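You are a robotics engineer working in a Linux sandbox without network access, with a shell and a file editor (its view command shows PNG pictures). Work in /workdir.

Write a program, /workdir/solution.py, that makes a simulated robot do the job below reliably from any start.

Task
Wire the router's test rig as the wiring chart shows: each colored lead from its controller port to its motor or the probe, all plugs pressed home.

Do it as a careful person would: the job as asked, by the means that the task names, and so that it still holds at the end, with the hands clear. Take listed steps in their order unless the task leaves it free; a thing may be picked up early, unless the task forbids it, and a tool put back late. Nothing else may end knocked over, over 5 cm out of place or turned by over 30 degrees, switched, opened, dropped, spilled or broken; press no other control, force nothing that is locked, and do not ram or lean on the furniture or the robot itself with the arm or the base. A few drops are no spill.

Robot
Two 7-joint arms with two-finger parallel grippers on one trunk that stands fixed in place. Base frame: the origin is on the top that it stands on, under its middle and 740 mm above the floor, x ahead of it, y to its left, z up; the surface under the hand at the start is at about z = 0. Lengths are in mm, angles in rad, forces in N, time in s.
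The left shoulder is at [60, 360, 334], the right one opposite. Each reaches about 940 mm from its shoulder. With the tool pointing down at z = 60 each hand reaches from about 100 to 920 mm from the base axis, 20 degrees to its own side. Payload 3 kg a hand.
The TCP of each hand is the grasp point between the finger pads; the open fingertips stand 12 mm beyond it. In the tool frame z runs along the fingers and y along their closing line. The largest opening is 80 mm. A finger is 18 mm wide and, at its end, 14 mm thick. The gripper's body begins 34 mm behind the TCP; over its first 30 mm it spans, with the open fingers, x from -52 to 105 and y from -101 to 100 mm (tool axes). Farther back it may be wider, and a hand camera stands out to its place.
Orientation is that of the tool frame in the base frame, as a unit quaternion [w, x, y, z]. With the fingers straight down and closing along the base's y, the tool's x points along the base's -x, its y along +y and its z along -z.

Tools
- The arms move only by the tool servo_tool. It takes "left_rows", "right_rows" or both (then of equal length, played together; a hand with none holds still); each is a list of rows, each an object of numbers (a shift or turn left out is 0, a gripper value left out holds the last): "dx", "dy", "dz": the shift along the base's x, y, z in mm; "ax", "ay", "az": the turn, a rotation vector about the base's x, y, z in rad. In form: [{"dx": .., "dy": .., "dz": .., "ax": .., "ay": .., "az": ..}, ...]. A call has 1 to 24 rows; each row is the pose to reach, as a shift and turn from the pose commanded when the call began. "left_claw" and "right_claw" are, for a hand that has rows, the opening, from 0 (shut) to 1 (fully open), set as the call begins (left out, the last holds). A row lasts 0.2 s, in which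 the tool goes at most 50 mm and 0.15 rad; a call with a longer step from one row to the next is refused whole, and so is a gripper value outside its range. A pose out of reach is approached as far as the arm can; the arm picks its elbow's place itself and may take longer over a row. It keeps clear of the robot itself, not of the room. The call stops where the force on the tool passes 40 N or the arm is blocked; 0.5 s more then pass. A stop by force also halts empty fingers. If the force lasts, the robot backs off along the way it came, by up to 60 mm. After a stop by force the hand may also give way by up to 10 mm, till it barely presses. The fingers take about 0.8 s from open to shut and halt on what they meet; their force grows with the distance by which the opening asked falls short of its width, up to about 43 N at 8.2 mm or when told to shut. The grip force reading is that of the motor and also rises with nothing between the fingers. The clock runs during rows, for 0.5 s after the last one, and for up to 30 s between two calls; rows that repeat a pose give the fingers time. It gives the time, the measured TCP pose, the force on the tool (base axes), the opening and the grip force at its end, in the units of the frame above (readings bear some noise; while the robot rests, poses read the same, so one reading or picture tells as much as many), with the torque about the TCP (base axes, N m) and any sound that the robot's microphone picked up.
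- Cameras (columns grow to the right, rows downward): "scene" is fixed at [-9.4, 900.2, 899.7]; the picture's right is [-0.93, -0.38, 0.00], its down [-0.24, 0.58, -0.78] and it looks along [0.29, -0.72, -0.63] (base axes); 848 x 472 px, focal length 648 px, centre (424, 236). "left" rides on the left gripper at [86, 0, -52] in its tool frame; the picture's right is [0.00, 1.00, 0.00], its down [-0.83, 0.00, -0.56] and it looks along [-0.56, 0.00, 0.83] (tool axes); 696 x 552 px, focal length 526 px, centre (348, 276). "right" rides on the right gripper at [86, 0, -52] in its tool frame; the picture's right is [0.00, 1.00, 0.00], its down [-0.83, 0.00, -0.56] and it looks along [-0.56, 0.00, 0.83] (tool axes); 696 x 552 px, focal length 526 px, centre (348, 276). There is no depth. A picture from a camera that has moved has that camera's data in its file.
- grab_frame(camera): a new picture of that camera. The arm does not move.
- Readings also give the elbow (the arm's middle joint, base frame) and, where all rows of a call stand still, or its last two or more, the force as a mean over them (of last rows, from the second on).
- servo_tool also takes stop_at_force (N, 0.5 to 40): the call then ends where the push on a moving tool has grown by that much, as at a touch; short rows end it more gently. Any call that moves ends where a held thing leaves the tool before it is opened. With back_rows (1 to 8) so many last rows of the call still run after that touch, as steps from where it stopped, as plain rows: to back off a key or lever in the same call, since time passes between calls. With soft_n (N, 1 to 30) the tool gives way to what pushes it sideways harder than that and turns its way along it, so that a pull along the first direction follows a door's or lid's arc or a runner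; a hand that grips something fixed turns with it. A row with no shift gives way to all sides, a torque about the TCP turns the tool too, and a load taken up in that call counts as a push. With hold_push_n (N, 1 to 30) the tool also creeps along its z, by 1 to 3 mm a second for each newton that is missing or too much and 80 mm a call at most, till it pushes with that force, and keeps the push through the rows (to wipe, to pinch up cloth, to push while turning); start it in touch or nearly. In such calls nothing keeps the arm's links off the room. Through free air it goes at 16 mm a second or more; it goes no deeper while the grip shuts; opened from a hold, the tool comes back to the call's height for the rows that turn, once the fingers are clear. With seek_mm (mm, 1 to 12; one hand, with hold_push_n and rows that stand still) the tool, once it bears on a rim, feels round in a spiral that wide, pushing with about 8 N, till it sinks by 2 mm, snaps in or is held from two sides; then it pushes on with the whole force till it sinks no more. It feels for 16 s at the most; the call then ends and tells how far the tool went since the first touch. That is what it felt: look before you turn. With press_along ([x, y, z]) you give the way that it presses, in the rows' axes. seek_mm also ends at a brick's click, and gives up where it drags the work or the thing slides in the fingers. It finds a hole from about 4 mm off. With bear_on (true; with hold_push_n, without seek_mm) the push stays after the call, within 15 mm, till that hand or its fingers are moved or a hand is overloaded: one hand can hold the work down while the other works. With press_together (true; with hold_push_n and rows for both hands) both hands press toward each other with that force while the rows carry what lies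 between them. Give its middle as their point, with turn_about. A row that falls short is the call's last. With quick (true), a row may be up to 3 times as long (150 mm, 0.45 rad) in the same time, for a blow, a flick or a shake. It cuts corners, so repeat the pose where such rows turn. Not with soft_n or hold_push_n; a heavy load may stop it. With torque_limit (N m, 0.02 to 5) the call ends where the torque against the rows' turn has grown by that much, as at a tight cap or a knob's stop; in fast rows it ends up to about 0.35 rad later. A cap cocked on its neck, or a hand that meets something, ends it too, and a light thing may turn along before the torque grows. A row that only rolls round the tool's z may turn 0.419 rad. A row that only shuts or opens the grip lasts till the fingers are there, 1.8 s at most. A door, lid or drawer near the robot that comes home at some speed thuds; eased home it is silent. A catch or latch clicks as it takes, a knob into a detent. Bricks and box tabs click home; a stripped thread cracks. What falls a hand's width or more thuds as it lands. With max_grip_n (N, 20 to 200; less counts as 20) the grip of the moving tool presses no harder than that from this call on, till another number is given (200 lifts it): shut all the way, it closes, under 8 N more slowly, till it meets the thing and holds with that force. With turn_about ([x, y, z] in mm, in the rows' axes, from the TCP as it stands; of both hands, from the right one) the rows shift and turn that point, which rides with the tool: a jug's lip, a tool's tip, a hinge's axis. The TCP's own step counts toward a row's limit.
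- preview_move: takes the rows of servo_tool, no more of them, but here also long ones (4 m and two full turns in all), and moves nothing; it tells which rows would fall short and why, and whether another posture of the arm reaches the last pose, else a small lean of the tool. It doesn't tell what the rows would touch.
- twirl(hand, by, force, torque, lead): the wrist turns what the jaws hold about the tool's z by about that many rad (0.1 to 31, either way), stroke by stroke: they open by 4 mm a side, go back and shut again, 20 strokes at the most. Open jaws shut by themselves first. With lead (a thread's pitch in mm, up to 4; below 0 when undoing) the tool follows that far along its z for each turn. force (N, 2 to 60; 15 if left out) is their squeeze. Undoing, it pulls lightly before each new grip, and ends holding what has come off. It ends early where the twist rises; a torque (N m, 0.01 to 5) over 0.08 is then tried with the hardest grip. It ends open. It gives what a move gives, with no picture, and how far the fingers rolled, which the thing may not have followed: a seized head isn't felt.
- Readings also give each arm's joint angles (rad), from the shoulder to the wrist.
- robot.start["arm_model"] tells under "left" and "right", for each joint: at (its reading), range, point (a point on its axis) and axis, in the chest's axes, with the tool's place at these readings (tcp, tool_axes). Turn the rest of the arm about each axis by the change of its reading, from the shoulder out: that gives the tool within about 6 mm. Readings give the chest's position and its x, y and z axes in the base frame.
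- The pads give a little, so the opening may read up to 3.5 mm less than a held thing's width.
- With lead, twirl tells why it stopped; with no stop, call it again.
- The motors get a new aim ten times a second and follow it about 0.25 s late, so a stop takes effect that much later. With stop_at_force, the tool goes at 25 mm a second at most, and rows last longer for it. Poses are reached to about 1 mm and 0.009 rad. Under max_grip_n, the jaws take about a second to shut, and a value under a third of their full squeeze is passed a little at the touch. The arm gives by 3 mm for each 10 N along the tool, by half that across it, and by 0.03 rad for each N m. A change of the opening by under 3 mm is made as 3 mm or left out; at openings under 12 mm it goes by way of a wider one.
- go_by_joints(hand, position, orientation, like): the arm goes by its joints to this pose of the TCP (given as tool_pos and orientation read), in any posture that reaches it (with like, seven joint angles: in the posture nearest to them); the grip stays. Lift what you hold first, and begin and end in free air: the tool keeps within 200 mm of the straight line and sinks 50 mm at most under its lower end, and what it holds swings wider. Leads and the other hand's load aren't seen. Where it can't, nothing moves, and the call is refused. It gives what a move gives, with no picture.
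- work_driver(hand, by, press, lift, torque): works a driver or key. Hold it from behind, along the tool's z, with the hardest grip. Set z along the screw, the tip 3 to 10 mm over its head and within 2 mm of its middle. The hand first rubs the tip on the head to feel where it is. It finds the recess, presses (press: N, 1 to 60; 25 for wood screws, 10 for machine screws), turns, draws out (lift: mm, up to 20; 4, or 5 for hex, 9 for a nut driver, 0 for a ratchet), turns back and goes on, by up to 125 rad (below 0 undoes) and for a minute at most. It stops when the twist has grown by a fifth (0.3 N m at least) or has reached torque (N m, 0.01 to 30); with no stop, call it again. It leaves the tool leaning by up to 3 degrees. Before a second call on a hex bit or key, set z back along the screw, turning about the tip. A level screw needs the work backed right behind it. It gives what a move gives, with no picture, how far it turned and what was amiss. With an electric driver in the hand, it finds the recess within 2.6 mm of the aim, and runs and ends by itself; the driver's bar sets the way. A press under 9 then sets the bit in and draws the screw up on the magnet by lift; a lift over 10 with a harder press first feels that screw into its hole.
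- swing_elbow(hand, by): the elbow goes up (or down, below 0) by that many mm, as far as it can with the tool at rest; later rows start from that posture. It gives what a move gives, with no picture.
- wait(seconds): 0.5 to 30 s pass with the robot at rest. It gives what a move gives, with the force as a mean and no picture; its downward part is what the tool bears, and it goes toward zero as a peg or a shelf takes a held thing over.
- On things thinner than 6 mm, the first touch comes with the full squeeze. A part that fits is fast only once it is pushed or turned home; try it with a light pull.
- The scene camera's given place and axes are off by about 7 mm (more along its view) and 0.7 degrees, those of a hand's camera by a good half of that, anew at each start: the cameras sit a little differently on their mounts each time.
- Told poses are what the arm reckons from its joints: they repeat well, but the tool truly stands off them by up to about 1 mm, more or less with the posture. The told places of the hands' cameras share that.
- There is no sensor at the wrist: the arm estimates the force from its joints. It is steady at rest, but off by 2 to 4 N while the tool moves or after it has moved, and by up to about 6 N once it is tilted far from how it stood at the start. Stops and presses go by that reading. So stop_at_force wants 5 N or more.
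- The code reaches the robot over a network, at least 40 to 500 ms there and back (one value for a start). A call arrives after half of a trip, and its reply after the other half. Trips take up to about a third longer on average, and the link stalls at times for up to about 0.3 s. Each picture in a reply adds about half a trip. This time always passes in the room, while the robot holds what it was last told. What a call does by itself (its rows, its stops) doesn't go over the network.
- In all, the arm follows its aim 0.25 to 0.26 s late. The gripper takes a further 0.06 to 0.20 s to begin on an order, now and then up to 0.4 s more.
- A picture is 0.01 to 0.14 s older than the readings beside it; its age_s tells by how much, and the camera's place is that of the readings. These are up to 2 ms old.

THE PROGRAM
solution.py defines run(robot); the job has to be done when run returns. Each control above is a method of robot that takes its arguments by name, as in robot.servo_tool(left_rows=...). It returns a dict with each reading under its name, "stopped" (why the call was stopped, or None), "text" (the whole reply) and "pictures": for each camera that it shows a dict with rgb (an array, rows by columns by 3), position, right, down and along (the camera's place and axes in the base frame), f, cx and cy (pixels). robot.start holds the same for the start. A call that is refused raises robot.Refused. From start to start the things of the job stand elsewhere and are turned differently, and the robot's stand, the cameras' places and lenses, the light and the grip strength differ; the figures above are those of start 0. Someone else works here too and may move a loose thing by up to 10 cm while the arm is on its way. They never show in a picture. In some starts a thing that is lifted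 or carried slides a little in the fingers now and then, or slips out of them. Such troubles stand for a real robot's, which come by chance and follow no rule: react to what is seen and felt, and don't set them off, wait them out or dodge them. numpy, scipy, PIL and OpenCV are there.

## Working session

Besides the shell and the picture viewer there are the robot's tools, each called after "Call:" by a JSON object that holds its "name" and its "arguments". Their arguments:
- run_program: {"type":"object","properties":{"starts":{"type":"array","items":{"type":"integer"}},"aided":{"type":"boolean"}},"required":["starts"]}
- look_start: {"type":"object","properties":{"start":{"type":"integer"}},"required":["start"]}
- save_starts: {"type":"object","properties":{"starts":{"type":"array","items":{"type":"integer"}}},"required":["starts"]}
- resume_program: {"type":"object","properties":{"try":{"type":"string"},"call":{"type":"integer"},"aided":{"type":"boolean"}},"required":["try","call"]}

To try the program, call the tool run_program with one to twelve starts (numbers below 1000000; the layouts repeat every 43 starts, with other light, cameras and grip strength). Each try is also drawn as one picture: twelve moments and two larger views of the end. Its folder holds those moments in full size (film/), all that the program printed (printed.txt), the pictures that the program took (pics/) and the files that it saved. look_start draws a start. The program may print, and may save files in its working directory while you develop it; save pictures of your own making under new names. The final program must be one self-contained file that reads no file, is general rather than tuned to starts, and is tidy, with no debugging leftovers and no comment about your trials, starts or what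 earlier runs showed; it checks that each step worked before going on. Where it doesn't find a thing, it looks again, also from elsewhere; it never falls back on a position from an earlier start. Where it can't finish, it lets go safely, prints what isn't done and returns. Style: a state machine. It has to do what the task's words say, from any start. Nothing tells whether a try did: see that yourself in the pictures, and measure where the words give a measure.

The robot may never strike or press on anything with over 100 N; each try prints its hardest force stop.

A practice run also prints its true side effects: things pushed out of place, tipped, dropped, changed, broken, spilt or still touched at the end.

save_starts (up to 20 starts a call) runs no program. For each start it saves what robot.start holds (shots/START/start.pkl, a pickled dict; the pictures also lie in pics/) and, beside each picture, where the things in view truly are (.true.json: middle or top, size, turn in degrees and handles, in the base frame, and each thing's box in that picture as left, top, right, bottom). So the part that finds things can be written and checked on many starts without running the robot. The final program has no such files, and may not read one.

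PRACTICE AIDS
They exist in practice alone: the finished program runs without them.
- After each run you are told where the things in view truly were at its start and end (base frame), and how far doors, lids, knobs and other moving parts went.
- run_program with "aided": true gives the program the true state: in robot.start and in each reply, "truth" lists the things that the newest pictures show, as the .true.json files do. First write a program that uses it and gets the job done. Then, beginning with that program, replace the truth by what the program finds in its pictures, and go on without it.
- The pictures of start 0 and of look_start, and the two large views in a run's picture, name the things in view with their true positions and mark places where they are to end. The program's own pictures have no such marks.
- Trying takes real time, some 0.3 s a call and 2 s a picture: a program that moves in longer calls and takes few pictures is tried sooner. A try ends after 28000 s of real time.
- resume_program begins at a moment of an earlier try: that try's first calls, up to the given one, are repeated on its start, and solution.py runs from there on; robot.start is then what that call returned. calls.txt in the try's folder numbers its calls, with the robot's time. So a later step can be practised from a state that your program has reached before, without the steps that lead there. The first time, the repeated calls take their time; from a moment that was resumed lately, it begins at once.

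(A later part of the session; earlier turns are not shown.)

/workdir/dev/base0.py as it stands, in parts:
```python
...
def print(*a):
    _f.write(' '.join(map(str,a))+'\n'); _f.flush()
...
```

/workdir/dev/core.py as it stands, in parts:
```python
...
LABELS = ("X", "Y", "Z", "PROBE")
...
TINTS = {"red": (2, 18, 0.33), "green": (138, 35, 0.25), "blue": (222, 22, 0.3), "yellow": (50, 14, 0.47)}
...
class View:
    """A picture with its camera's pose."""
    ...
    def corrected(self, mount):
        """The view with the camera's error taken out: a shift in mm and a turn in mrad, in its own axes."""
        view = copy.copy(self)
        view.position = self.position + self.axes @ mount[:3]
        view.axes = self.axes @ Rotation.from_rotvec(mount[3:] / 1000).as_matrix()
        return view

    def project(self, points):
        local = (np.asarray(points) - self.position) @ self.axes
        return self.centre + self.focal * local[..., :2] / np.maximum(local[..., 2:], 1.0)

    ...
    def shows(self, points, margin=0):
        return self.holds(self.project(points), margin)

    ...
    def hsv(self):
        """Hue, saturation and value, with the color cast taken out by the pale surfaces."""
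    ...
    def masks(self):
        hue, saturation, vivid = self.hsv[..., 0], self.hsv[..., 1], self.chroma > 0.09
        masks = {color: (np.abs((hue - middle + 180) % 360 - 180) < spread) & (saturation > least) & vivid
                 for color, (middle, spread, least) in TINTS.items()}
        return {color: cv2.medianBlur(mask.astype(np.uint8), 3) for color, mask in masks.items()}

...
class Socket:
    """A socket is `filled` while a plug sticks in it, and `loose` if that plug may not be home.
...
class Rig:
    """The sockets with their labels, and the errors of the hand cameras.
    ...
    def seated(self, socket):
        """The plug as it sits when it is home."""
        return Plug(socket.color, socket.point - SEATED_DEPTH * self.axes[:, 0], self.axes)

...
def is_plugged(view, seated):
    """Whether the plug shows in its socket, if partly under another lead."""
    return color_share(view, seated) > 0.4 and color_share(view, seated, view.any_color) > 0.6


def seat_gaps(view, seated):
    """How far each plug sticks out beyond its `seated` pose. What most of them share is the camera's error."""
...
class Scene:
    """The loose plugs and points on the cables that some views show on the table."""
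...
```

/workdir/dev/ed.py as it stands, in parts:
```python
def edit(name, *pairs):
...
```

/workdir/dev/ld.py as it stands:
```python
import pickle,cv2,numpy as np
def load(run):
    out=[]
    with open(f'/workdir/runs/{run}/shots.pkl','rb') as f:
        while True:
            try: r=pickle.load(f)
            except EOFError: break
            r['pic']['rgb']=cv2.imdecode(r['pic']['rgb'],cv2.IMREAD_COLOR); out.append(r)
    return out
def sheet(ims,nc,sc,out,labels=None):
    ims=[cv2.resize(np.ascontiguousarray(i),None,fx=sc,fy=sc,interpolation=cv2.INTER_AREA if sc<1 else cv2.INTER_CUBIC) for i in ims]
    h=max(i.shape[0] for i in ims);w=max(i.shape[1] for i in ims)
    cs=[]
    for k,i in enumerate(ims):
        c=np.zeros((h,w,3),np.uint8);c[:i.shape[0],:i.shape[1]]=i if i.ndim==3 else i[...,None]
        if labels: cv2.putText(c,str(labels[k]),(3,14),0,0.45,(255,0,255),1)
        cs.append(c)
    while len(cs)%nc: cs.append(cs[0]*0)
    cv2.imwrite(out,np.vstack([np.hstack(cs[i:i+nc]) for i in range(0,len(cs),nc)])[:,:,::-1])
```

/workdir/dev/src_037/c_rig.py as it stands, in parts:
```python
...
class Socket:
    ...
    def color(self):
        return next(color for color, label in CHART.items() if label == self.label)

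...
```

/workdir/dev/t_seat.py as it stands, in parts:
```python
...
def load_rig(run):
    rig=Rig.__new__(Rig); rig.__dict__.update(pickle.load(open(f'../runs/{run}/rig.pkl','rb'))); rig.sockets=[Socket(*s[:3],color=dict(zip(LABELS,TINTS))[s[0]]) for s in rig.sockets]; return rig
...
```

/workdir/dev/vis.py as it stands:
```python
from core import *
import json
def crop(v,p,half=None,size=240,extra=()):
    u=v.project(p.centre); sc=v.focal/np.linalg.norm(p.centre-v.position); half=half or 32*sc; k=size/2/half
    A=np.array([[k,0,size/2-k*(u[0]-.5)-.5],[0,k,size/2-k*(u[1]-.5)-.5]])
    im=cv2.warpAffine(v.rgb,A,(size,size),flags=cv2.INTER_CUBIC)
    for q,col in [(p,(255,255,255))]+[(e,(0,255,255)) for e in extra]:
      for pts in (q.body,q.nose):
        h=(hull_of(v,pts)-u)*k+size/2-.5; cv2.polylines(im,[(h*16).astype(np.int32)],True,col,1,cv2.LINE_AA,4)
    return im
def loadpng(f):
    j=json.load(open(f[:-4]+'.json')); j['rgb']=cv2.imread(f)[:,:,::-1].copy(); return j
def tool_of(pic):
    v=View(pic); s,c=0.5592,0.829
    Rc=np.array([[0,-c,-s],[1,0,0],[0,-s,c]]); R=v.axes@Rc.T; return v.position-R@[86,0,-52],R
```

```bash
cd /workdir; cat dev/src/d_plugs.py; cat dev/src/b_camera.py; sed -n 255,280p runs/050_start131/log.txt | cut -c1-240; ls runs/050_start131/pics | grep png | tr '\n' ' '
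```

```text
# ---------------------------------------------------------------- the leads

def rings(*sections):
    """Points round the x axis, for each (x, radius)."""
    circle = level(np.linspace(0, 2 * np.pi, 24, endpoint=False))[:, :2]
    return np.array([[x, *(radius * spoke)] for x, radius in sections for spoke in circle])


def box(low, high, radius=0.0):
    """Points that span a box with rounded edges."""
    spokes = unit(np.array([s for s in itertools.product((0, 1, 2), repeat=3) if sum(s) == 2]))
    middle, half = np.add(high, low) / 2, np.subtract(high, low) / 2
    return np.unique([middle + np.array(signs) * (half - radius + radius * spoke)
                      for signs in itertools.product((1, -1), repeat=3) for spoke in spokes], axis=0)


FLAT_BODY = box(-BODY / 2, BODY / 2, 2.0)
ROUND_BODY = rings((-16, 7.42), (16, 7.42))
FLAT_NOSE = box([16, -7.25, -4.25], [NOSE_TIP - 1, 7.25, 4.25])
ROUND_NOSE = rings((16, 2.7), (23, 2.7), (25, 1.5))
TAIL = rings((-16, 4.7), (-28, 3.2))
FOOTPRINT = np.array([[x, y, 7.5] for x in np.arange(-27.5, 26, 2.5) for y in np.arange(-10, 11, 2.5)
                      if abs(x) < 17 or abs(y) < 6])


@dataclass(eq=False)
class Plug:
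    """A plug's pose: its x points to the nose, its z away from the side that it lies on.

    A flat plug is `on_edge` if that is a narrow side, and `covered` if another cable runs over it.
    """
    color: str
    centre: np.ndarray
    axes: np.ndarray
    on_edge: bool = False
    covered: bool = False
    score: float = 0.0

    @property
    def is_round(self):
        return self.color == ROUND_PLUGS

    @property
    def width(self):
        return BODY[2] if self.is_round or self.on_edge else BODY[1]

    @property
    def height(self):
        return BODY[1] if self.on_edge else BODY[2]

    @property
    def heading(self):
        return np.arctan2(self.axes[1, 0], self.axes[0, 0])

    @property
    def pitch(self):
        return -np.arcsin(self.axes[2, 0])

    @property
    def body(self):
        return self.place(ROUND_BODY if self.is_round else FLAT_BODY[:, [0, 2, 1]] if self.on_edge else FLAT_BODY)

    @property
    def nose(self):
        return self.place(ROUND_NOSE if self.is_round else FLAT_NOSE[:, [0, 2, 1]] if self.on_edge else FLAT_NOSE)

    def place(self, points):
        return self.centre + np.asarray(points) @ self.axes.T

    def seen_from(self, position, axes):
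        """The plug's pose in the frame of a tool."""
        return replace(self, centre=(self.centre - position) @ axes, axes=axes.T @ self.axes)

    def carried_to(self, position, axes):
        """The other way round: where the held plug is when the tool is at that pose."""
        return replace(self, centre=position + axes @ self.centre, axes=axes @ self.axes)

    def moved(self, change):
        """Shifted and turned by `change`, which counts along and about the plug's own axes."""
        axes = self.axes @ Rotation.from_rotvec(change[3:]).as_matrix()
        return replace(self, centre=self.place(change[:3]), axes=axes)


def lying(color, point, heading, on_edge=False):
    return Plug(color, np.array([point[0], point[1], BODY[1 if on_edge else 2] / 2]), turn(UP, heading), on_edge)


def hull_of(view, points):
    pixels = view.project(points)
    return pixels[cv2.convexHull(pixels.astype(np.float32), returnPoints=False)[:, 0]]


def outside_hull(hull, pixels):
    """How far the pixels lie outside a convex outline (below zero inside it)."""
    normals = unit((np.roll(hull, -1, 0) - hull)[:, ::-1] * [1, -1])
    return (pixels @ normals.T - (hull * normals).sum(1)).max(1)


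def outside_color(view, plug, pixels):
    """The same for the patch in which the plug shows its color: its body less the nose or tail in front of it."""
    distance = outside_hull(hull_of(view, plug.body), pixels)
    ahead = (view.position - plug.centre) @ plug.axes[:, 0]
    if abs(ahead) > BODY[0] / 2:
        cover = plug.nose if ahead > 0 else plug.place(TAIL)
        distance = np.maximum(distance, -outside_hull(hull_of(view, cover), pixels))
    return distance


def color_share(view, plug, mask=None):
    """The share of that patch which does show the color, or else which lies in `mask`."""
    hull = hull_of(view, plug.body)
    pixels = np.stack(np.meshgrid(*np.linspace(hull.min(0), hull.max(0), 24).T), -1).reshape(-1, 2)
    pixels = pixels[(outside_color(view, plug, pixels) < 0) & view.holds(pixels)]
    return sample(view.masks[plug.color] if mask is None else mask, pixels, 0).mean() if len(pixels) > 30 else 0.0


def color_edges(view, guess, wanted):
    """Pixels on the outline of the plug's color, near where `guess` would show and `wanted` holds."""
    mask = view.masks[guess.color]
    contours = cv2.findContours(mask, cv2.RETR_LIST, cv2.CHAIN_APPROX_NONE)[0]
    pixels = np.vstack([np.zeros((0, 1, 2)), *contours])[:, 0] + 0.5
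    near = outside_hull(hull_of(view, guess.body), pixels) < 8 * view.scale(guess.centre)
    pixels = pixels[view.holds(pixels, 4) & near & wanted(pixels)]
    pixels = pixels[::1 + len(pixels) // 160]
    soft = cv2.GaussianBlur(mask.astype(np.float32), (0, 0), 1.5)
    normals = unit(1e-9 + np.stack([sample(soft, pixels - d) - sample(soft, pixels + d) for d in np.eye(2)], -1))
    chroma = view.chroma * cv2.dilate(mask, np.ones((7, 7), np.uint8)) * (mask | (view.any_color == 0))
    return pixels + falling_edges(chroma, pixels, normals, 2)[:, None] * normals


def is_bulky(view, plug, pixels):
    """Whether the pixels lie at a patch of the plug's color that is too thick for a cable."""
    scale = view.scale(plug.centre)
    core = cv2.distanceTransform(view.masks[plug.color], cv2.DIST_L2, 5) > 3.4 * scale
    return sample(cv2.distanceTransform((~core).astype(np.uint8), cv2.DIST_L2, 5), pixels) < 6.5 * scale


def is_beside(view, points, pixels):
    return outside_hull(hull_of(view, points), pixels) > 0


def fit_plug(view, guess, slack, wanted):
    """Fit the plug to the `wanted` part of its color's outline; `slack` tells how far it may be from `guess`."""
    pixels, scale = color_edges(view, guess, wanted), view.scale(guess.centre)
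    if len(pixels) < 30:
        return replace(guess, score=0.0)
    fits = []
    for tolerances in (np.geomspace(2.0, 0.2, 12), np.geomspace(0.5, 0.2, 8)):
        plug = guess.moved(robust_fit(lambda change: outside_color(view, guess.moved(change), pixels) / scale,
                                      slack, tolerances, 40 / len(pixels)))
        misfit = np.abs(outside_color(view, plug, pixels))
        on_outline = np.sum(misfit < 0.6 + 0.3 * scale) / (np.sum(misfit < 1 + 3 * scale) + 5)
        plug.score = color_share(view, plug) * on_outline
        fits.append(plug)
        if plug.score > 0.75:
            break
    return max(fits, key=lambda fit: fit.score)


def tail_evidence(view, plug):
    """How clearly the black tail, and then the cable, leave the plug's back end: from 0 to 1."""
    tail = view.project(plug.place([[x, y, 2] for x in (-21, -23, -25) for y in (-1, 1)]))
    cable = view.project(plug.place([[x, y, z] for x in (-33, -37) for y in (-3, 0, 3) for z in (0, -3)]))
    nose = view.project(plug.place([[x, 0, 2] for x in (21, 23, 25)]))
    dark = [np.clip(1.3 - 2 * sample(view.brightness, p), 0, 1) * (1 - sample(view.any_color, p, 0))
            for p in (tail, nose)]
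    wired = min(1.0, 3 * sample(view.masks[plug.color], cable, 0).mean())
    return dark[0].mean() * (0.5 + 0.5 * wired) - 0.3 * dark[1].mean() + 0.1 * wired


def find_plugs(view, color, allowed, slack):
    """The loose plugs of one color. They are the patches too thick for a cable, in the `allowed` pixels."""
    mask = view.masks[color] & allowed
    mask |= cv2.morphologyEx(mask, cv2.MORPH_CLOSE, np.ones((13, 13), np.uint8)) & view.any_color
    pixels = np.column_stack([columns, rows]) + 0.5
    depth = (view.at_height(pixels, BODY[2] / 2) - view.position) @ view.axes[:, 2]
    thick = np.zeros_like(mask)
    thick[rows, columns] = cv2.distanceTransform(mask, cv2.DIST_L2, 5)[rows, columns] * depth / view.focal > 5.3
    count, _, _, middles = cv2.connectedComponentsWithStats(thick)
    plugs = []
    for middle in middles[1:count]:
        fits = []
        for on_edge in (False, True):
            point = view.at_height(middle + 0.5, BODY[1 if on_edge else 2] / 2)
            guess = max((lying(color, point, h, on_edge) for h in np.linspace(-np.pi, np.pi, 36, endpoint=False)),
                        key=lambda p: tail_evidence(view, p) + color_share(view, p))
            fits.append(fit_plug(view, guess, slack, partial(is_bulky, view, guess)))
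            if guess.is_round or fits[0].score > 0.88:
                break
        doubt = np.interp(view.scale(point), [1.5, 2.5], [0.24, 0.08])
        plug = max(fits, key=lambda fit: fit.score - doubt * fit.on_edge)
        plug.score *= np.clip(0.2 + 1.6 * tail_evidence(view, plug), 0, 1)
        plug.covered = color_share(view, plug, view.any_color - view.masks[color]) > 0.06
        plugs.append(plug)
    return [plug for plug in plugs if plug.score > 0.15]


def find_crossings(view, color):
    """Where other leads run over this one, so that its color is broken off: pairs of their color and a point."""
    _, pieces, sizes, _ = cv2.connectedComponentsWithStats(view.masks[color])
    pieces = np.where(sizes[pieces, cv2.CC_STAT_AREA] > 25, pieces, 0).astype(np.uint16)
    window = np.ones((31, 31), np.uint8)
    between_two = cv2.dilate(pieces, window) > cv2.erode(pieces - 1, window).astype(int) + 1
    return [(other, view.at_height(pixel, CABLE)) for other in TINTS if other != color
            for pixel in cv2.connectedComponentsWithStats(view.masks[other] * between_two)[3][1:]]


def on_cable(view, color, point):
    """Where the cable truly is that shows at this point of the table: the higher it arches, the thicker it looks."""
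    sight = np.array([*point[:2], CABLE / 2]) - view.position
    window = view.project(view.position + sight) + np.mgrid[-12:13, -12:13].T
    thickness = 2 * sample(cv2.distanceTransform(view.masks[color], cv2.DIST_L2, 5), window, 0).max()
    on_table = CABLE * view.focal / (sight @ view.axes[:, 2])
    return view.position + sight * np.clip(on_table / (thickness + 1e-6), 0.65, 1)


def is_plugged(view, seated):
    """Whether the plug shows in its socket, if partly under another lead."""
    return color_share(view, seated) > 0.4 and color_share(view, seated, view.any_color) > 0.6


def seat_gaps(view, seated):
    """How far each plug sticks out beyond its `seated` pose. What most of them share is the camera's error."""
    gaps = {}
    for socket, plug in seated.items():
        front = plug.place(box([12, -14, -9], [40, 14, 9]))
        seen = fit_plug(view, plug.moved([-3, 0, 0, 0, 0, 0]), SEATED_SLACK,
                        lambda pixels: is_bulky(view, plug, pixels) & is_beside(view, front, pixels))
        if seen.score > 0.4:
            gaps[socket] = (plug.centre - seen.centre) @ plug.axes[:, 0]
    return {socket: gap - np.median([0, 0, *gaps.values()]) for socket, gap in gaps.items()}


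def fit_held(view, expected):
    """The plug as it is seen between the fingers."""
    cable = expected.place(box([-60, -6, -3], [-25, 6, 6]))
    return fit_plug(view, expected, HELD_SLACK, partial(is_beside, view, cable))


class Scene:
    """The loose plugs and points on the cables that some views show on the table."""

    def __init__(self, views, rig, slack):
        self.rig = rig
        self.crossings = {color: [hit for view in views for hit in find_crossings(view, color)] for color in TINTS}
        found, points = [], {color: [] for color in TINTS}
        for view in views:
            rows, columns = np.nonzero(view.any_color)
            spots = view.at_height(np.column_stack([columns, rows]) + 0.5, CABLE / 2)
            local = rig.local(spots)
            allowed = np.zeros_like(view.any_color)
            allowed[rows, columns] = (~rig.hides(view.position, spots) & (spots[:, 0] > 40)
                                      & (local[:, 0] < BOARD_DEPTH - 20) & (np.abs(spots[:, 1]) < 720))
            plugs = [plug for color in TINTS for plug in find_plugs(view, color, allowed, slack)]
            for plug in plugs:
                plug.score *= 1.0 if view.shows(plug.place([[30, 0, 0], [-40, 0, 0]])).all() else 0.5
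                outline = hull_of(view, plug.centre + 1.2 * (plug.body - plug.centre))
                own = cv2.fillConvexPoly(np.zeros_like(allowed), outline.astype(np.int32), 1) & view.masks[plug.color]
                allowed[own > 0] = 0
            found += [plug for plug in plugs if rig.local(plug.centre)[0] < 20 or rig.clearance([plug.centre]) > 0]
            for color in TINTS:
                points[color].append(spots[(view.masks[color] & allowed)[rows, columns] > 0])
        self.cables = {color: np.unique(np.round(np.vstack(p) / 2.5), axis=0) * 2.5 for color, p in points.items()}
        self.plugs, wanted = [], Counter(socket.color for socket in rig.sockets if not socket.filled)
        for plug in sorted(found, key=lambda p: -p.score):
            same = self.of(plug.color)
            if len(same) < wanted[plug.color] and all(np.linalg.norm(p.centre - plug.centre) > 22 for p in same):
                self.plugs.append(plug)
        self.missing = [color for color in TINTS if len(self.of(color)) < wanted[color]]

    def of(self, color):
        return [plug for plug in self.plugs if plug.color == color]

    def refine(self, view, point):
        """Take over what a closer view shows round that point. From its side, a plug on edge looks like a flat one."""
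        def close(places):
            return np.linalg.norm((places - point)[..., :2], axis=-1) < 45

        near = Scene([view], self.rig, NEAR_SLACK)
        for plug in near.plugs:
            from_side = abs(unit((plug.centre - view.position)[:2]) @ plug.axes[:2, 0]) < 0.5
            if from_side and plug.centre[2] > BODY[2] / 2 + 0.7:
                plug.on_edge |= any(old.on_edge and np.linalg.norm(old.centre - plug.centre) < 15
                                    for old in self.of(plug.color))
        self.plugs = ([plug for plug in self.plugs if not close(plug.centre)]
                      + [plug for plug in near.plugs if close(plug.centre)])
        for color, points in self.cables.items():
            self.cables[color] = np.vstack([points[~close(points)], near.cables[color][close(near.cables[color])]])

    def tops(self, color):
        """How high each point of a cable reaches: it rises toward the sockets that it hangs from."""
        tops = np.full(len(self.cables[color]), CABLE)
        for socket in self.rig.plugged(color):
            distance = np.linalg.norm(self.cables[color] - socket.point, axis=1)
            tops = np.maximum(tops, np.interp(distance, [80, 185], [SOCKET_HEIGHT, CABLE]))
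        return tops

    def obstacles(self, plug, but_cable=False):
        """Points on all else that lies about; their z is the height of its top."""
        parts = []
        for color, points in self.cables.items():
            distance = np.linalg.norm(points - plug.centre, axis=1)
            tops = np.maximum(self.tops(color), (plug.covered & (distance < 40)) * (plug.height + CABLE))
            wanted = np.full(len(points), True) if color != plug.color else (distance > 48) & (not but_cable)
            parts.append(np.column_stack([points[:, :2], tops])[wanted])
        parts += [other.place(FOOTPRINT) for other in self.plugs
                  if other.color != plug.color or np.linalg.norm(other.centre - plug.centre) > 22]
        return np.vstack(parts)

    def along_cable(self, color, start):
        """The cable's points and how far along it each is from `start`; stretches of it may be hidden."""
        points = np.vstack([start, self.cables[color]])
        tree = KDTree(points[:, :2])
        near, far = (tree.sparse_distance_matrix(tree, gap, output_type="coo_matrix").tocsr() for gap in (15, 110))
        distance = dijkstra(near.maximum(minimum_spanning_tree(far)), directed=False, indices=0)
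        return points[np.isfinite(distance)][1:], distance[np.isfinite(distance)][1:]

    def from_known_end(self, color):
        """The same from the end of a lead that is known, when its other plug is out of sight."""
        points = self.cables[color]
        known = [*(plug.place([-30, 0, 0]) for plug in self.of(color)), *self.rig.tethers(color), points.mean(0)]
        return self.along_cable(color, points[np.argmin(np.linalg.norm(points - known[0], axis=1))])

    def unseen_plug(self, color):
        """A guess at a plug that is out of sight: beyond the last that shows of its cable, or behind the rig."""
        points, lengths = self.from_known_end(color)
        last = points[np.argmax(lengths)]
        way = unit(last - points[lengths > lengths.max() - 60].mean(0) + 1e-6)
        unseen = np.clip(LEAD_SPAN - 60 - lengths.max(), 30, 300)
        if unseen > 90 and self.rig.clearance([last + 35 * self.rig.axes[:, 0]]) < 0:
            way = self.rig.axes[:, 0]
        return replace(lying(color, last + unseen * way, np.arctan2(way[1], way[0])), covered=True)

    def unseen_plugs(self):
        return [self.unseen_plug(color) for color in self.missing if len(self.cables[color])]

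    def cable_at(self, color, point):
        """The cable's middle and heading at that point, or None where it is not one straight strand."""
        near = self.cables[color][np.linalg.norm(self.cables[color][:, :2] - point[:2], axis=1) < 15]
        if len(near) < 12:
            return None
        _, spread, ways = np.linalg.svd(near[:, :2] - near[:, :2].mean(0), full_matrices=False)
        return (near.mean(0), np.arctan2(ways[0, 1], ways[0, 0])) if spread[1] < 0.42 * spread[0] else None


# ---------------------------------------------------------------- cameras

class View:
    """A picture with its camera's pose."""

    def __init__(self, picture):
        self.rgb = np.asarray(picture["rgb"])
        self.focal = picture["f"]
        self.centre = np.array([picture["cx"], picture["cy"]])
        self.position = np.array(picture["position"])
        self.axes = np.column_stack([picture["right"], picture["down"], picture["along"]])

    def corrected(self, mount):
        """The view with the camera's error taken out: a shift in mm and a turn in mrad, in its own axes."""
        view = copy.copy(self)
        view.position = self.position + self.axes @ mount[:3]
        view.axes = self.axes @ Rotation.from_rotvec(mount[3:] / 1000).as_matrix()
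        return view

    def project(self, points):
        local = (np.asarray(points) - self.position) @ self.axes
        return self.centre + self.focal * local[..., :2] / np.maximum(local[..., 2:], 1.0)

    def scale(self, point):
        """Pixels for each mm at that point."""
        return self.focal / np.linalg.norm(point - self.position)

    def rays(self, pixels):
        flat = (np.asarray(pixels) - self.centre) / self.focal
        return np.concatenate([flat, np.ones(flat.shape[:-1] + (1,))], -1) @ self.axes.T

    def on_plane(self, pixels, point, normal):
        rays = self.rays(pixels)
        return self.position + rays * (((point - self.position) @ normal) / (rays @ normal))[..., None]

    def at_height(self, pixels, z):
        return self.on_plane(pixels, z * UP, UP)

    def holds(self, pixels, margin=0):
        return np.all((pixels > margin) & (pixels < np.array(self.rgb.shape[1::-1]) - margin), -1)

    def shows(self, points, margin=0):
        return self.holds(self.project(points), margin)

    @cached_property
    def grey(self):
        return self.rgb.astype(np.float32).mean(2)

    @cached_property
    def hsv(self):
        """Hue, saturation and value, with the color cast taken out by the pale surfaces."""
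        rgb = cv2.GaussianBlur(self.rgb.astype(np.float32), (0, 0), 0.6)
        some = rgb[::4, ::4].reshape(-1, 3)
        top = some.max(1)
        pale = some[(top > 0.5 * np.percentile(top, 80)) & (top < 250) & (some.min(1) > 0.68 * top)]
        cast = np.median(pale / pale.mean(1, keepdims=True), 0) if len(pale) > 100 else np.ones(3, np.float32)
        return cv2.cvtColor(np.minimum(rgb / cast / 255, 1), cv2.COLOR_RGB2HSV)

    @cached_property
    def brightness(self):
        return self.hsv[..., 2] / np.percentile(self.hsv[::4, ::4, 2], 70)

    @cached_property
    def chroma(self):
        return self.hsv[..., 1] * self.brightness

    @cached_property
    def masks(self):
        hue, saturation, vivid = self.hsv[..., 0], self.hsv[..., 1], self.chroma > 0.09
        masks = {color: (np.abs((hue - middle + 180) % 360 - 180) < spread) & (saturation > least) & vivid
                 for color, (middle, spread, least) in TINTS.items()}
        return {color: cv2.medianBlur(mask.astype(np.uint8), 3) for color, mask in masks.items()}

    @cached_property
    def any_color(self):
        return np.bitwise_or.reduce(list(self.masks.values()))


def sample(image, pixels, order=1):
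    return map_coordinates(image, [pixels[..., 1] - 0.5, pixels[..., 0] - 0.5], order=order, mode="nearest")


def falling_edges(image, pixels, normals, reach):
    """Offsets along `normals` at which `image` falls most steeply."""
    steps = np.arange(-reach - 2, reach + 2.01, 0.5)
    profile = sample(image, pixels[:, None] + steps[None, :, None] * normals[:, None])
    slope = -np.gradient(profile, axis=1)
    peak = slope[:, 4:-4].argmax(1) + 4
    top = slope[np.arange(len(peak)), peak]
    near = np.abs(steps[None] - steps[peak][:, None]) < 2.1
    weight = np.clip(slope - 0.35 * top[:, None], 0, None) * near + 1e-9 * near
    return (weight * steps).sum(1) / weight.sum(1)


   #185 servo t=326.0 l n=4 [274.5, -258.8, 79.8] F [-1.3, 0.0, 1.7] w 13.6 j [1.0, 0.6, 0.3, 1.9, -0.3, 0.4, -3.0]   
   #187 servo t=329.8 l n=14 [420.6, -290.1, 79.9] F [-1.7, 0.4, 2.8] w 13.6 j [1.2, 0.9, -0.1, 1.4, -0.1, 0.7, -1.9]   
== MEASURE call 187
   #188 servo t=330.9 l n=2 [420.6, -290.3, 54.9] F [-1.4, -0.2, 2.7] w 13.6 j [1.2, 0.9, -0.1, 1.4, -0.1, 0.7, -1.9]   
   #189 pic left
  held y(423.2,-290.3,46.4 h-0 p-0.00 r-0.00 s0.96) in tool [0.88 0.   8.84] was [0.88 0.   8.84] 
== INSERT call 189
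   #190 servo t=332.3 l n=1 [437.0, -290.1, 54.0] F [-1.2, -0.7, 0.1] w 13.6 j [1.2, 1.0, -0.1, 1.4, -0.1, 0.7, -2.0]   
   #191 servo t=333.8 l n=4 [445.6, -289.5, 54.2] F [-3.6, 1.3, 1.5] w 13.6 j [1.2, 1.0, -0.1, 1.3, -0.1, 0.7, -2.0] {'stop_at_force': 9}  
   #192 servo t=337.2 l n=2 [455.6, -289.4, 54.5] F [-2.3, -0.2, 1.5] w 13.6 j [1.1, 1.0, -0.1, 1.3, -0.1, 0.8, -2.0] {'hold_push_n': 24, 'seek_mm': 5} stopped in row 2 (left hand): it sank and bears again, or is held from two sides; the co
== PRESS call 192
   #193 servo t=338.7 l n=4 [455.7, -289.6, 54.5] F [-19.9, 8.4, 5.8] w 13.6 j [1.1, 1.0, -0.1, 1.3, -0.1, 0.8, -2.0] {'hold_push_n': 20}  
  depth 9.3
== RELEASE call 193
   #194 servo t=340.3 l n=1 [455.6, -289.6, 54.4] F [-1.8, -0.3, 1.2] w 26.6 j [1.1, 1.0, -0.1, 1.3, -0.1, 0.8, -2.0]   
   #195 servo t=341.6 l n=3 [443.2, -290.0, 79.2] F [-1.1, 0.0, 2.3] w 26.6 j [1.1, 0.9, -0.1, 1.3, -0.1, 0.8, -2.0]   
== SURVEY call 195
   #197 servo t=346.6 l n=20 [414.1, 301.4, 359.0] F [-1.2, -1.9, 1.5] w 26.6 j [0.7, -0.9, -0.6, 2.8, -0.3, 0.9, -2.7]   
   #198 servo t=347.9 l n=3 [415.0, 376.0, 380.5] F [-0.5, -0.4, 1.0] w 26.6 j [0.6, -1.0, -0.7, 2.7, -0.3, 1.0, -2.9]   
   #200 servo t=351.1 r n=11 [414.5, -374.6, 379.7] F [-2.3, -2.8, 2.4] w 26.6 j [0.3, -0.9, -0.5, 2.7, -0.0, 1.0, -3.1]   
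   #201 pic left
   #202 pic right
  scene r(333,-485 h-98 s0.9) g(238,-413 h-88 s0.9) g(213,205 h85 s0.7)  filled 01110110
  truth 
== RESEAT call 202
   #203 servo t=355.2 l n=6 [400.0, 620.9, 400.8] F [-2.7, -2.1, 1.0] w 26.6 j [0.3, -0.7, -0.8, 2.4, -0.5, 1.3, -2.7]   
000_left.png 000_right.png 000_scene.png 003_left.png 004_right.png 007_left.png 008_right.png 010_left.png 011_right.png 014_left.png 015_right.png 017_left.png 018_right.png 021_left.png 022_right.png 024_left.png 025_right.png 028_left.png 029_right.png 031_left.png 032_right.png 035_left.png 036_right.png 040_left.png 041_right.png 049_left.png 061_left.png 074_left.png 075_right.png 085_left.png 106_left.png 107_right.png 116_left.png 126_left.png 141_left.png 142_right.png 150_right.png 160_right.png 175_left.png 176_right.png 183_left.png 193_left.png 205_left.png 206_right.png 214_left.png 224_left.png 237_left.png 238_right.png 251_right.png 263_left.png 264_right.png 271_right.png 281_right.png 292_left.png 293_right.png 306_left.png 307_right.png 320_left.png 321_right.png 335_right.png 346_left.png 347_right.png 355_left.png 370_left.png 371_right.png 378_left.png 387_left.png 401_left.png 402_right.png 404_left.png 405_right.png 417_right.png 433_left.png 434_right.png 441_right.png 450_right.png 462_left.png 463_right.png 
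```

```bash
cd /workdir/dev; cat t_seat2.py; cat lg.py; cat devlog.py; cat ed.py
```

```text
from t_seat import *
for run in sorted(glob.glob('../runs/'+sys.argv[1])):
    run=run.split('/')[-1]; rig=load_rig(run); D={}
    for r in [r for r in load(run) if r['tag']=='SURVEY' and r['truth']]:
        v=View(r['pic']).corrected(rig.mounts[r['cam']])
        for i,s in enumerate(rig.sockets):
            g=rig.seated(s)
            if not v.shows(g.body,4).all(): continue
            T=[t for t in r['truth'] if t['name'].endswith('plug') and np.linalg.norm(np.array(t['centre'])-g.centre)<9]
            if T:
                d=depth_in_socket(v,g); D.setdefault((i,r['cam'][0]),[]).append((r['n'],None if d is None else d-(T[0]['centre'][0]-458)))
    for k,d in sorted(D.items()):
        x=np.array([np.nan if b is None else b for a,b in d]); m=np.nanmedian(x)
        bad=[(a,None if b is None else round(b-m,1)) for a,b in d if b is None or abs(b-m)>1.2]
        if bad or abs(m)>1.5: print(run,k,len(d),'median %.1f'%m,bad)
#!/usr/bin/env python3
"""lg.py run from to [width]: log lines between call numbers, compact"""
import sys,re
run,a,b=sys.argv[1],int(sys.argv[2]),int(sys.argv[3]); w=int(sys.argv[4]) if len(sys.argv)>4 else 230; n=0
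for l in open(f'/workdir/runs/{run}/log.txt'):
    m=re.match(r'\s+#(\d+)|== \w+ call (\d+)',l)
    if m: n=int(m.group(1) or m.group(2))
    if a<=n<=b and ' pic ' not in l:
        if len(sys.argv)<=5: l=re.sub(r' j \[[^\]]*\]','',l)
        l=l.replace('the force on the tool changed by as much as was asked','touch').replace('the commanded pose','cp').replace('servo ','').replace(', ',',')
        if l.startswith('=='): print(l.split()[1],end=' '); continue
        print(l.strip()[:w*2 if l.startswith(('  scene','  truth')) else w])

# ---- dev logging
import pickle as _pk, time as _time, builtins as _bi
np.set_printoptions(precision=2, suppress=True, linewidth=170)
_LOG = open('log.txt', 'w'); _SHOTS = []; _T0 = _time.time()
def log(*a):
    _LOG.write(' '.join(map(str, a)) + '\n'); _LOG.flush()
class Spy:
    def __init__(s, r): s.r = r; s.start = r.start; s.Refused = r.Refused; s.n = 0; s.last = r.start; s.truth = None; s.tag = ''
    def __getattr__(s, name):
        def f(**kw):
            s.n += 1
            try: r = getattr(s.r, name)(**kw)
            except s.Refused as e:
                log('   #%d %s REFUSED %s' % (s.n, name, e)); raise
            if name == 'grab_frame':
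                s.truth = r.get('truth'); c = kw['camera']
                p = dict(r['pictures'][c]); p['rgb'] = cv2.imencode('.png', np.asarray(p['rgb']))[1]
                rec = dict(n=s.n, cam=c, pic=p, truth=s.truth, tag=s.tag, state={k: v for k, v in s.last.items() if k.startswith(c + '_')})
                with open('shots.pkl', 'ab') as fh: _pk.dump(rec, fh)
                log('   #%d pic %s' % (s.n, c))
            elif name == 'preview_move': 'fall short' in r['text'] and log('   #%d preview' % s.n, r['text'][:170])
            else:
                s.last = r
                ex = {k: v for k, v in r.items() if k not in ('t', 'chest position', 'chest axes', 'pictures', 'text', 'stopped', 'truth') and not k.startswith(('stops so', 'left_', 'right_', 'left joints', 'right joints', 'stopped in'))}
                for h in ('left', 'right'):
                    if h + '_rows' in kw or kw.get('hand') == h:
                        log('   #%d %s t=%s %s n=%d' % (s.n, name[:5], r['t'], h[0], len(kw.get(h + '_rows', []))), r[h + '_tool_pos'], 'F', r[h + '_contact_force'], 'w', r[h + '_grip_width'], 'j', np.round(r[h + '_joint angles'], 1).tolist(), {k: v for k, v in kw.items() if k in ('hold_push_n', 'seek_mm', 'stop_at_force')} or '', (r['stopped'] or '')[:110], ex or '')
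            return r
        return f
def edit(name, *pairs):
    p='/workdir/dev/src/'+name; s=open(p).read()
    for old,new in pairs:
        if isinstance(old,tuple):
            a=s.index(old[0]); b=s.index(old[1],a) if old[1] else len(s); s=s[:a]+new+s[b:]
        else:
            assert s.count(old)==1,(name,old,s.count(old)); s=s.replace(old,new)
    open(p,'w').write(s)
```

```bash
cd /workdir/dev; cat t_seat.py | head -30; cat > t50.py <<'E'
from t_seat import *
run='050_start131'; rig=load_rig(run)
for s in rig.sockets: s.color=dict(zip(LABELS,TINTS))[s.label]
R={r['n']:r for r in load(run)}
tiles=[]
for n in (202,214,279):
    r=R[n]; v=View(r['pic']).corrected(rig.mounts[r['cam']])
    s=[s for s in rig.sockets if s.label=='PROBE' and s.on_controller][0]
    p=rig.seated(s); c=v.project(p.centre).astype(int); h=60 if n!=214 else 180
    if n==214: c=np.array([348,300])
    im=v.rgb[max(0,c[1]-h):c[1]+h,max(0,c[0]-h):c[0]+h]; m=v.masks['yellow'][max(0,c[1]-h):c[1]+h,max(0,c[0]-h):c[0]+h]
    im=cv2.resize(im,(400,400),interpolation=cv2.INTER_NEAREST); m=cv2.resize(m*255,(400,400),interpolation=cv2.INTER_NEAREST)
    tiles.append(np.vstack([im,np.dstack([m]*3)]))
    shown={s:rig.seated(s) for s in rig.sockets if v.shows(rig.seated(s).body,4).all()}
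    print(n,{k.name:round(g,1) for k,g in seat_gaps(v,shown).items()})
cv2.imwrite('g.png',np.hstack(tiles)[...,::-1])
E
python3 t50.py
```

```text
from vis import *
from ld import *
import pickle,sys,glob,core
np.set_printoptions(precision=1,suppress=True,linewidth=160)
def depth_in_socket(v,g):
    d=seat_gaps(v,{0:g}); return -d[0] if d else None
def load_rig(run):
    rig=Rig.__new__(Rig); rig.__dict__.update(pickle.load(open(f'../runs/{run}/rig.pkl','rb'))); rig.sockets=[Socket(*s[:3],color=dict(zip(LABELS,TINTS))[s[0]]) for s in rig.sockets]; return rig
if __name__=='__main__':
  ims=[]
  for run in sorted(glob.glob('../runs/'+sys.argv[1])):
    run=run.split('/')[-1]; rig=load_rig(run); D={}; E=[]
    for r in [r for r in load(run) if r['tag']=='SURVEY' and r['truth']]:
        v=View(r['pic']).corrected(rig.mounts[r['cam']])
        for i,s in enumerate(rig.sockets):
            g=rig.seated(s)
            if not v.shows(g.body,4).all(): continue
            there=any(np.linalg.norm(np.array(t['centre'])-g.centre)<4 for t in r['truth'] if t['name'].endswith('plug'))
            f=fit_plug(v,g.moved([-3,0,0,0,0,0]),np.array([6,2,.3,.01,.02,.03]),g.place(box([12,-14,-9],[40,14,9])))
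            if there: D.setdefault((i,r['cam'][0]),[]).append([*(f.centre-g.centre)[:2],f.score,color_share(v,g)])
            else: E.append((round(f.score,2),round(color_share(v,g),2),r['n'],i))
    print(run,'empty',sorted(E)[-2:])
    for k,d in sorted(D.items()): d=np.array(d); print('  ',k,len(d),'dx',d[:,0].min().round(1),d[:,0].max().round(1),'dy',d[:,1].mean().round(1),'score',d[:,2].min().round(2),'share',d[:,3].min().round(2))
202 {'the probe': np.float64(-1.0), "the controller's PROBE port": np.float64(5.7), "the controller's Z port": np.float64(-1.0), "the controller's X port": np.float64(-0.9)}
214 {"the controller's PROBE port": np.float64(14.4)}
279 {'the X motor': np.float64(0.0), 'the probe': np.float64(-0.0), "the controller's PROBE port": np.float64(7.0), "the controller's Z port": np.float64(-0.3), "the controller's X port": np.float64(-0.0)}
```

View /workdir/dev/g.png

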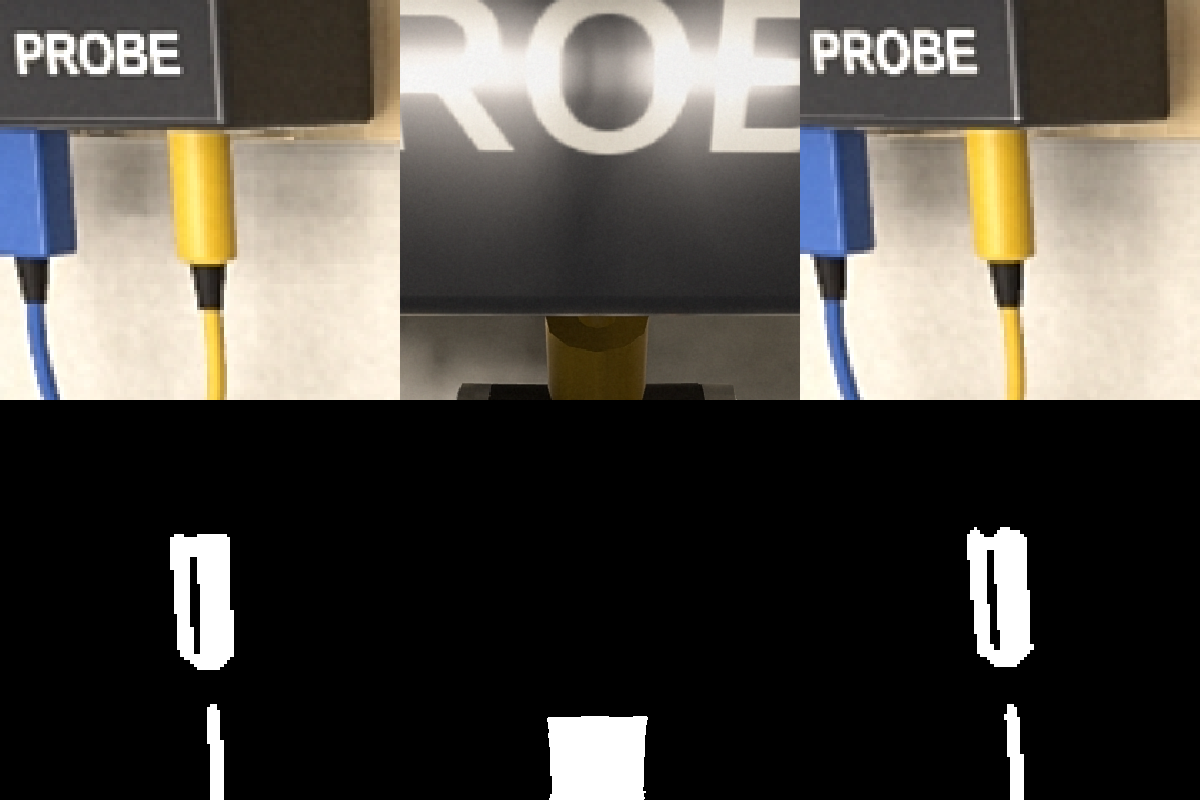

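```bash
cd /workdir/dev; cat > t51.py <<'E'
from t_seat import *
run='050_start131'; rig=load_rig(run)
R={r['n']:r for r in load(run)}
r=R[279]; v=View(r['pic']).corrected(rig.mounts[r['cam']])
s=[s for s in rig.sockets if s.label=='PROBE' and s.on_controller][0]
c=v.project(rig.seated(s).centre).astype(int)
np.set_printoptions(precision=2,linewidth=200)
print(v.hsv[c[1],c[0]-12:c[0]+12].T.round(2)); print(v.rgb[c[1],c[0]-12:c[0]+12].T)
E
python3 t51.py; cat t_find.py; cat ld.py; cat vis.py | head -20; ls ../runs | awk -F_ '{print $1}' | uniq -c | tr '\n' ' '
```

```text
[[20.23 38.41 43.58 47.21 49.46 51.03 52.41 54.37 56.63 57.8  54.64 50.52 48.3  47.1  46.69 46.62 46.24 45.68 45.14 44.24 42.9  41.73 39.94 20.69]
 [ 0.03  0.09  0.27  0.46  0.62  0.68  0.63  0.54  0.46  0.42  0.45  0.54  0.64  0.72  0.77  0.79  0.79  0.78  0.77  0.74  0.57  0.25  0.06  0.  ]
 [ 0.66  0.67  0.72  0.83  0.9   0.92  0.93  0.93  0.93  0.93  0.93  0.93  0.92  0.89  0.86  0.82  0.78  0.73  0.66  0.58  0.55  0.66  0.78  0.78]]
[[180 182 192 230 247 252 255 255 255 255 255 255 251 244 235 224 213 200 181 158 139 180 223 213]
 [167 167 167 195 207 213 221 229 235 239 232 220 207 193 183 174 164 153 138 119 107 157 207 201]
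 [151 145 123 106  77  66  80 101 119 130 124 102  78  56  45  40  38  37  35  33  44 117 183 183]]
from core import *
from ld import *
import pickle,time
np.set_printoptions(precision=1,suppress=True,linewidth=160)
M=pickle.load(open('mounts12b.pkl','rb')); ims=[]
for s in (41,10,22,34,19,5):
    for r in load(f'012_start{s}')[-2:]:
        v=View(r['pic']).corrected(M[s][r['cam']]); t=time.time(); im=v.rgb.copy()
        T=[p for p in r['truth'] if p['name'].endswith('plug')]
        for c in CHART:
            for p in find_plugs(v,c,np.ones(im.shape[:2],np.uint8)):
                q=min(T,key=lambda q:np.linalg.norm(q['centre']-p.centre))
                print(s,c,p.centre,'err',p.centre-q['centre'],'h %.0f'%np.degrees(wrap(p.heading-np.radians(q['yaw']+90))),'sc %.2f tail %.2f'%(p.score,tail_evidence(v,p)))
        print(len(T),'time',time.time()-t)
import pickle,cv2,numpy as np
def load(run):
    out=[]
    with open(f'/workdir/runs/{run}/shots.pkl','rb') as f:
        while True:
            try: r=pickle.load(f)
            except EOFError: break
            r['pic']['rgb']=cv2.imdecode(r['pic']['rgb'],cv2.IMREAD_COLOR); out.append(r)
    return out
def sheet(ims,nc,sc,out,labels=None):
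    ims=[cv2.resize(np.ascontiguousarray(i),None,fx=sc,fy=sc,interpolation=cv2.INTER_AREA if sc<1 else cv2.INTER_CUBIC) for i in ims]
    h=max(i.shape[0] for i in ims);w=max(i.shape[1] for i in ims)
    cs=[]
    for k,i in enumerate(ims):
        c=np.zeros((h,w,3),np.uint8);c[:i.shape[0],:i.shape[1]]=i if i.ndim==3 else i[...,None]
        if labels: cv2.putText(c,str(labels[k]),(3,14),0,0.45,(255,0,255),1)
        cs.append(c)
    while len(cs)%nc: cs.append(cs[0]*0)
    cv2.imwrite(out,np.vstack([np.hstack(cs[i:i+nc]) for i in range(0,len(cs),nc)])[:,:,::-1])
from core import *
import json
def crop(v,p,half=None,size=240,extra=()):
    u=v.project(p.centre); sc=v.focal/np.linalg.norm(p.centre-v.position); half=half or 32*sc; k=size/2/half
    A=np.array([[k,0,size/2-k*(u[0]-.5)-.5],[0,k,size/2-k*(u[1]-.5)-.5]])
    im=cv2.warpAffine(v.rgb,A,(size,size),flags=cv2.INTER_CUBIC)
    for q,col in [(p,(255,255,255))]+[(e,(0,255,255)) for e in extra]:
      for pts in (q.body,q.nose):
        h=(hull_of(v,pts)-u)*k+size/2-.5; cv2.polylines(im,[(h*16).astype(np.int32)],True,col,1,cv2.LINE_AA,4)
    return im
def loadpng(f):
    j=json.load(open(f[:-4]+'.json')); j['rgb']=cv2.imread(f)[:,:,::-1].copy(); return j
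def tool_of(pic):
    v=View(pic); s,c=0.5592,0.829
    Rc=np.array([[0,-c,-s],[1,0,0],[0,-s,c]]); R=v.axes@Rc.T; return v.position-R@[86,0,-52],R
      1 002       1 005       1 006       1 007       1 008       1 009       2 010       1 011       6 012       4 013       4 014       1 015       1 016       1 017       1 018       1 019       1 020       1 021       4 022       8 023      12 024      12 025      12 026       1 027      12 028      12 029       1 030       1 031      12 032      12 033       1 034       1 035       1 036      12 037      12 038      12 039      12 040       1 041       1 042       1 043       1 044       1 045       1 046      12 047      12 048      12 049       2 050 
```

```bash
cd /workdir/dev; cp core.py /tmp/core_log_backup.py; cat src/*.py > old_core.py; python3 - <<'E'
from ed import edit
edit('b_camera.py',(('''    @cached_property
    def masks(self):''','''    @cached_property
    def any_color'''),'''    def mask(self, middle, spread, least):
        """Where a tint shows, with the paler glints that lie within it."""
        hue, saturation = self.hsv[..., 0], self.hsv[..., 1]
        tinted = (np.abs((hue - middle + 180) % 360 - 180) < spread) & (self.chroma > 0.09)
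        strong = cv2.medianBlur((tinted & (saturation > least)).astype(np.uint8), 3)
        within = cv2.morphologyEx(strong, cv2.MORPH_CLOSE, np.ones((7, 7), np.uint8))
        return strong | (within & tinted & (saturation > least / 2))

    @cached_property
    def masks(self):
        return {color: self.mask(*tint) for color, tint in TINTS.items()}

'''))
E
cat src/*.py > core.py
cat > t52.py <<'E'
import sys,glob,pickle,importlib,numpy as np,time
from ld import load
mod=importlib.import_module(sys.argv[1]); out={}
def load_rig(run):
    rig=mod.Rig.__new__(mod.Rig); rig.__dict__.update(pickle.load(open(f'../runs/{run}/rig.pkl','rb'))); rig.sockets=[mod.Socket(*s[:3],color=dict(zip(mod.LABELS,mod.TINTS))[s[0]]) for s in rig.sockets]; return rig
for run in sorted(sum((glob.glob('../runs/'+p+'_*') for p in sys.argv[2:]),[])):
    run=run.split('/')[-1]; rig=load_rig(run)
    for r in load(run):
        if r['tag'] not in('SURVEY','INSPECT'): continue
        v=mod.View(r['pic']).corrected(rig.mounts[r['cam']])
        T=[t for t in r['truth'] or [] if t['name'].endswith('plug')]
        rec={'tag':r['tag']}
        if r['tag']=='SURVEY':
            shown={}
            for i,s in enumerate(rig.sockets):
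                g=rig.seated(s)
                if v.shows(g.body,4).all() and mod.is_plugged(v,g): shown[i]=g
            rec['gaps']=mod.seat_gaps(v,shown); rec['shown']=list(shown)
            rec['true']={i:458-t['centre'][0] for i in range(8) for t in T if np.linalg.norm(np.array(t['centre'])-rig.seated(rig.sockets[i]).centre)<9}
        if T and (r['tag']=='INSPECT' or r['n']%3==0):
            sc=mod.Scene([v],rig,mod.FAR_SLACK if r['tag']=='SURVEY' else mod.NEAR_SLACK); E=[]
            for t in T:
                c=np.array(t['centre'])
                if c[2]>25 or not v.shows(c,25): continue
                P=[p for p in sc.plugs if p.color[0]==t['name'][0] and np.linalg.norm(p.centre-c)<20]
                E.append((t['name'][0],c,None if not P else (np.linalg.norm((P[0].centre-c)[:2]),P[0].score,P[0].on_edge,P[0].heading)))
            rec['plugs']=E; rec['false']=[(p.color,p.centre,p.score) for p in sc.plugs if not any(p.color[0]==t['name'][0] and np.linalg.norm(p.centre-t['centre'])<45 for t in T)]
        out[run,r['n']]=rec
pickle.dump(out,open(f'res_{sys.argv[1]}.pkl','wb'))
E
(time python3 t52.py core 047 048 050 039) > /tmp/a.txt 2>&1 & (python3 t52.py old_core 047 048 050 039) > /tmp/b.txt 2>&1; wait; cat /tmp/a.txt /tmp/b.txt
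```

```text
Still running in the background as job /tmp/bash_jobs.1000/29a2cc12291c (pid 14114).
```

```bash
cd /workdir/dev; cat /tmp/a.txt /tmp/b.txt; cat > t53.py <<'E'
import pickle,numpy as np
for name in ('old_core','core'):
    D=pickle.load(open(f'res_{name}.pkl','rb')); print('==',name,len(D))
    G=[(k,i,round(float(g),1),round(r['true'].get(i,0),1)) for k,r in D.items() if 'gaps' in r for i,g in r['gaps'].items()]
    e=np.array([g-t for _,_,g,t in G]); print('gaps',len(G),'shown',sum(len(r.get('shown',[])) for r in D.values()),'>1:',(e>1).sum(),'>3:',(e>3).sum(),'sd',e.std().round(2))
    print([x for x in G if x[2]-x[3]>1.6])
    for tag in('SURVEY','INSPECT'):
      for c in 'rgby':
        E=[x for r in D.values() if r['tag']==tag for x in r.get('plugs',[]) if x[0]==c]
        f=np.array([x[2][:2] for x in E if x[2]])
        print(tag,c,len(E),'missed',sum(x[2] is None for x in E),'err50/95',np.percentile(f[:,0],[50,95]).round(2),'score10',np.percentile(f[:,1],10).round(2),'false',sum(x[0][0]==c for r in D.values() if r['tag']==tag for x in r.get('false',[])))
E
python3 t53.py
```

```text
real	11m23.933s
user	11m10.742s
sys	0m3.340s
== old_core 1705
gaps 3401 shown 3401 >1: 20 >3: 4 sd 0.54
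[(('039_start57', 398), 3, 6.0, 0.0), (('039_start59', 83), 3, 1.7, 0.0), (('048_start107', 111), 2, 3.5, 0.0), (('050_start131', 202), 2, 5.7, 0), (('050_start131', 279), 2, 7.0, 0)]
SURVEY r 172 missed 0 err50/95 [1.64 3.32] score10 0.78 false 239
SURVEY g 244 missed 4 err50/95 [1.87 4.36] score10 0.63 false 180
SURVEY b 121 missed 0 err50/95 [1.85 4.07] score10 0.81 false 274
SURVEY y 152 missed 6 err50/95 [2.24 4.75] score10 0.6 false 201
INSPECT r 186 missed 8 err50/95 [1.05 2.58] score10 0.48 false 0
INSPECT g 154 missed 8 err50/95 [1.21 2.63] score10 0.72 false 3
INSPECT b 199 missed 8 err50/95 [1.   2.14] score10 0.84 false 1
INSPECT y 152 missed 6 err50/95 [1.98 4.55] score10 0.62 false 1
== core 1705
gaps 3401 shown 3401 >1: 23 >3: 6 sd 0.54
[(('039_start57', 398), 3, 6.0, 0.0), (('039_start59', 83), 3, 1.7, 0.0), (('047_start80', 268), 1, 3.2, 0.0), (('047_start80', 297), 1, 3.6, 0.0), (('047_start80', 372), 1, 4.5, 0.0), (('048_start107', 111), 2, 3.7, 0.0), (('048_start107', 135), 2, 4.4, 1.0)]
SURVEY r 172 missed 0 err50/95 [1.65 3.32] score10 0.77 false 239
SURVEY g 244 missed 4 err50/95 [1.86 4.36] score10 0.63 false 180
SURVEY b 121 missed 0 err50/95 [1.85 4.07] score10 0.81 false 272
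SURVEY y 152 missed 6 err50/95 [2.23 4.75] score10 0.6 false 202
INSPECT r 186 missed 8 err50/95 [1.06 2.53] score10 0.48 false 0
INSPECT g 154 missed 8 err50/95 [1.21 2.53] score10 0.69 false 3
INSPECT b 199 missed 8 err50/95 [1.   2.14] score10 0.84 false 0
INSPECT y 152 missed 7 err50/95 [1.97 4.83] score10 0.63 false 1
```

```bash
cd /workdir/dev; cat > t50.py <<'E'
from t_seat import *
tiles=[]
for run,n,i in (('039_start57',398,3),('039_start59',83,3),('047_start80',268,1),('047_start80',372,1),('048_start107',111,2),('048_start107',135,2)):
    rig=load_rig(run); r=[r for r in load(run) if r['n']==n][0]; v=View(r['pic']).corrected(rig.mounts[r['cam']])
    s=rig.sockets[i]; p=rig.seated(s); c=v.project(p.centre).astype(int); h=45
    im=crop(v,p,h,240); v2=copy.copy(v); v2.rgb=np.dstack([v.masks[s.color]*160]*3); m=crop(v2,p,h,240)
    tiles.append(np.vstack([im,m]))
cv2.imwrite('g.png',np.hstack(tiles)[...,::-1])
E
python3 t50.py
```

```text
(no output)
```

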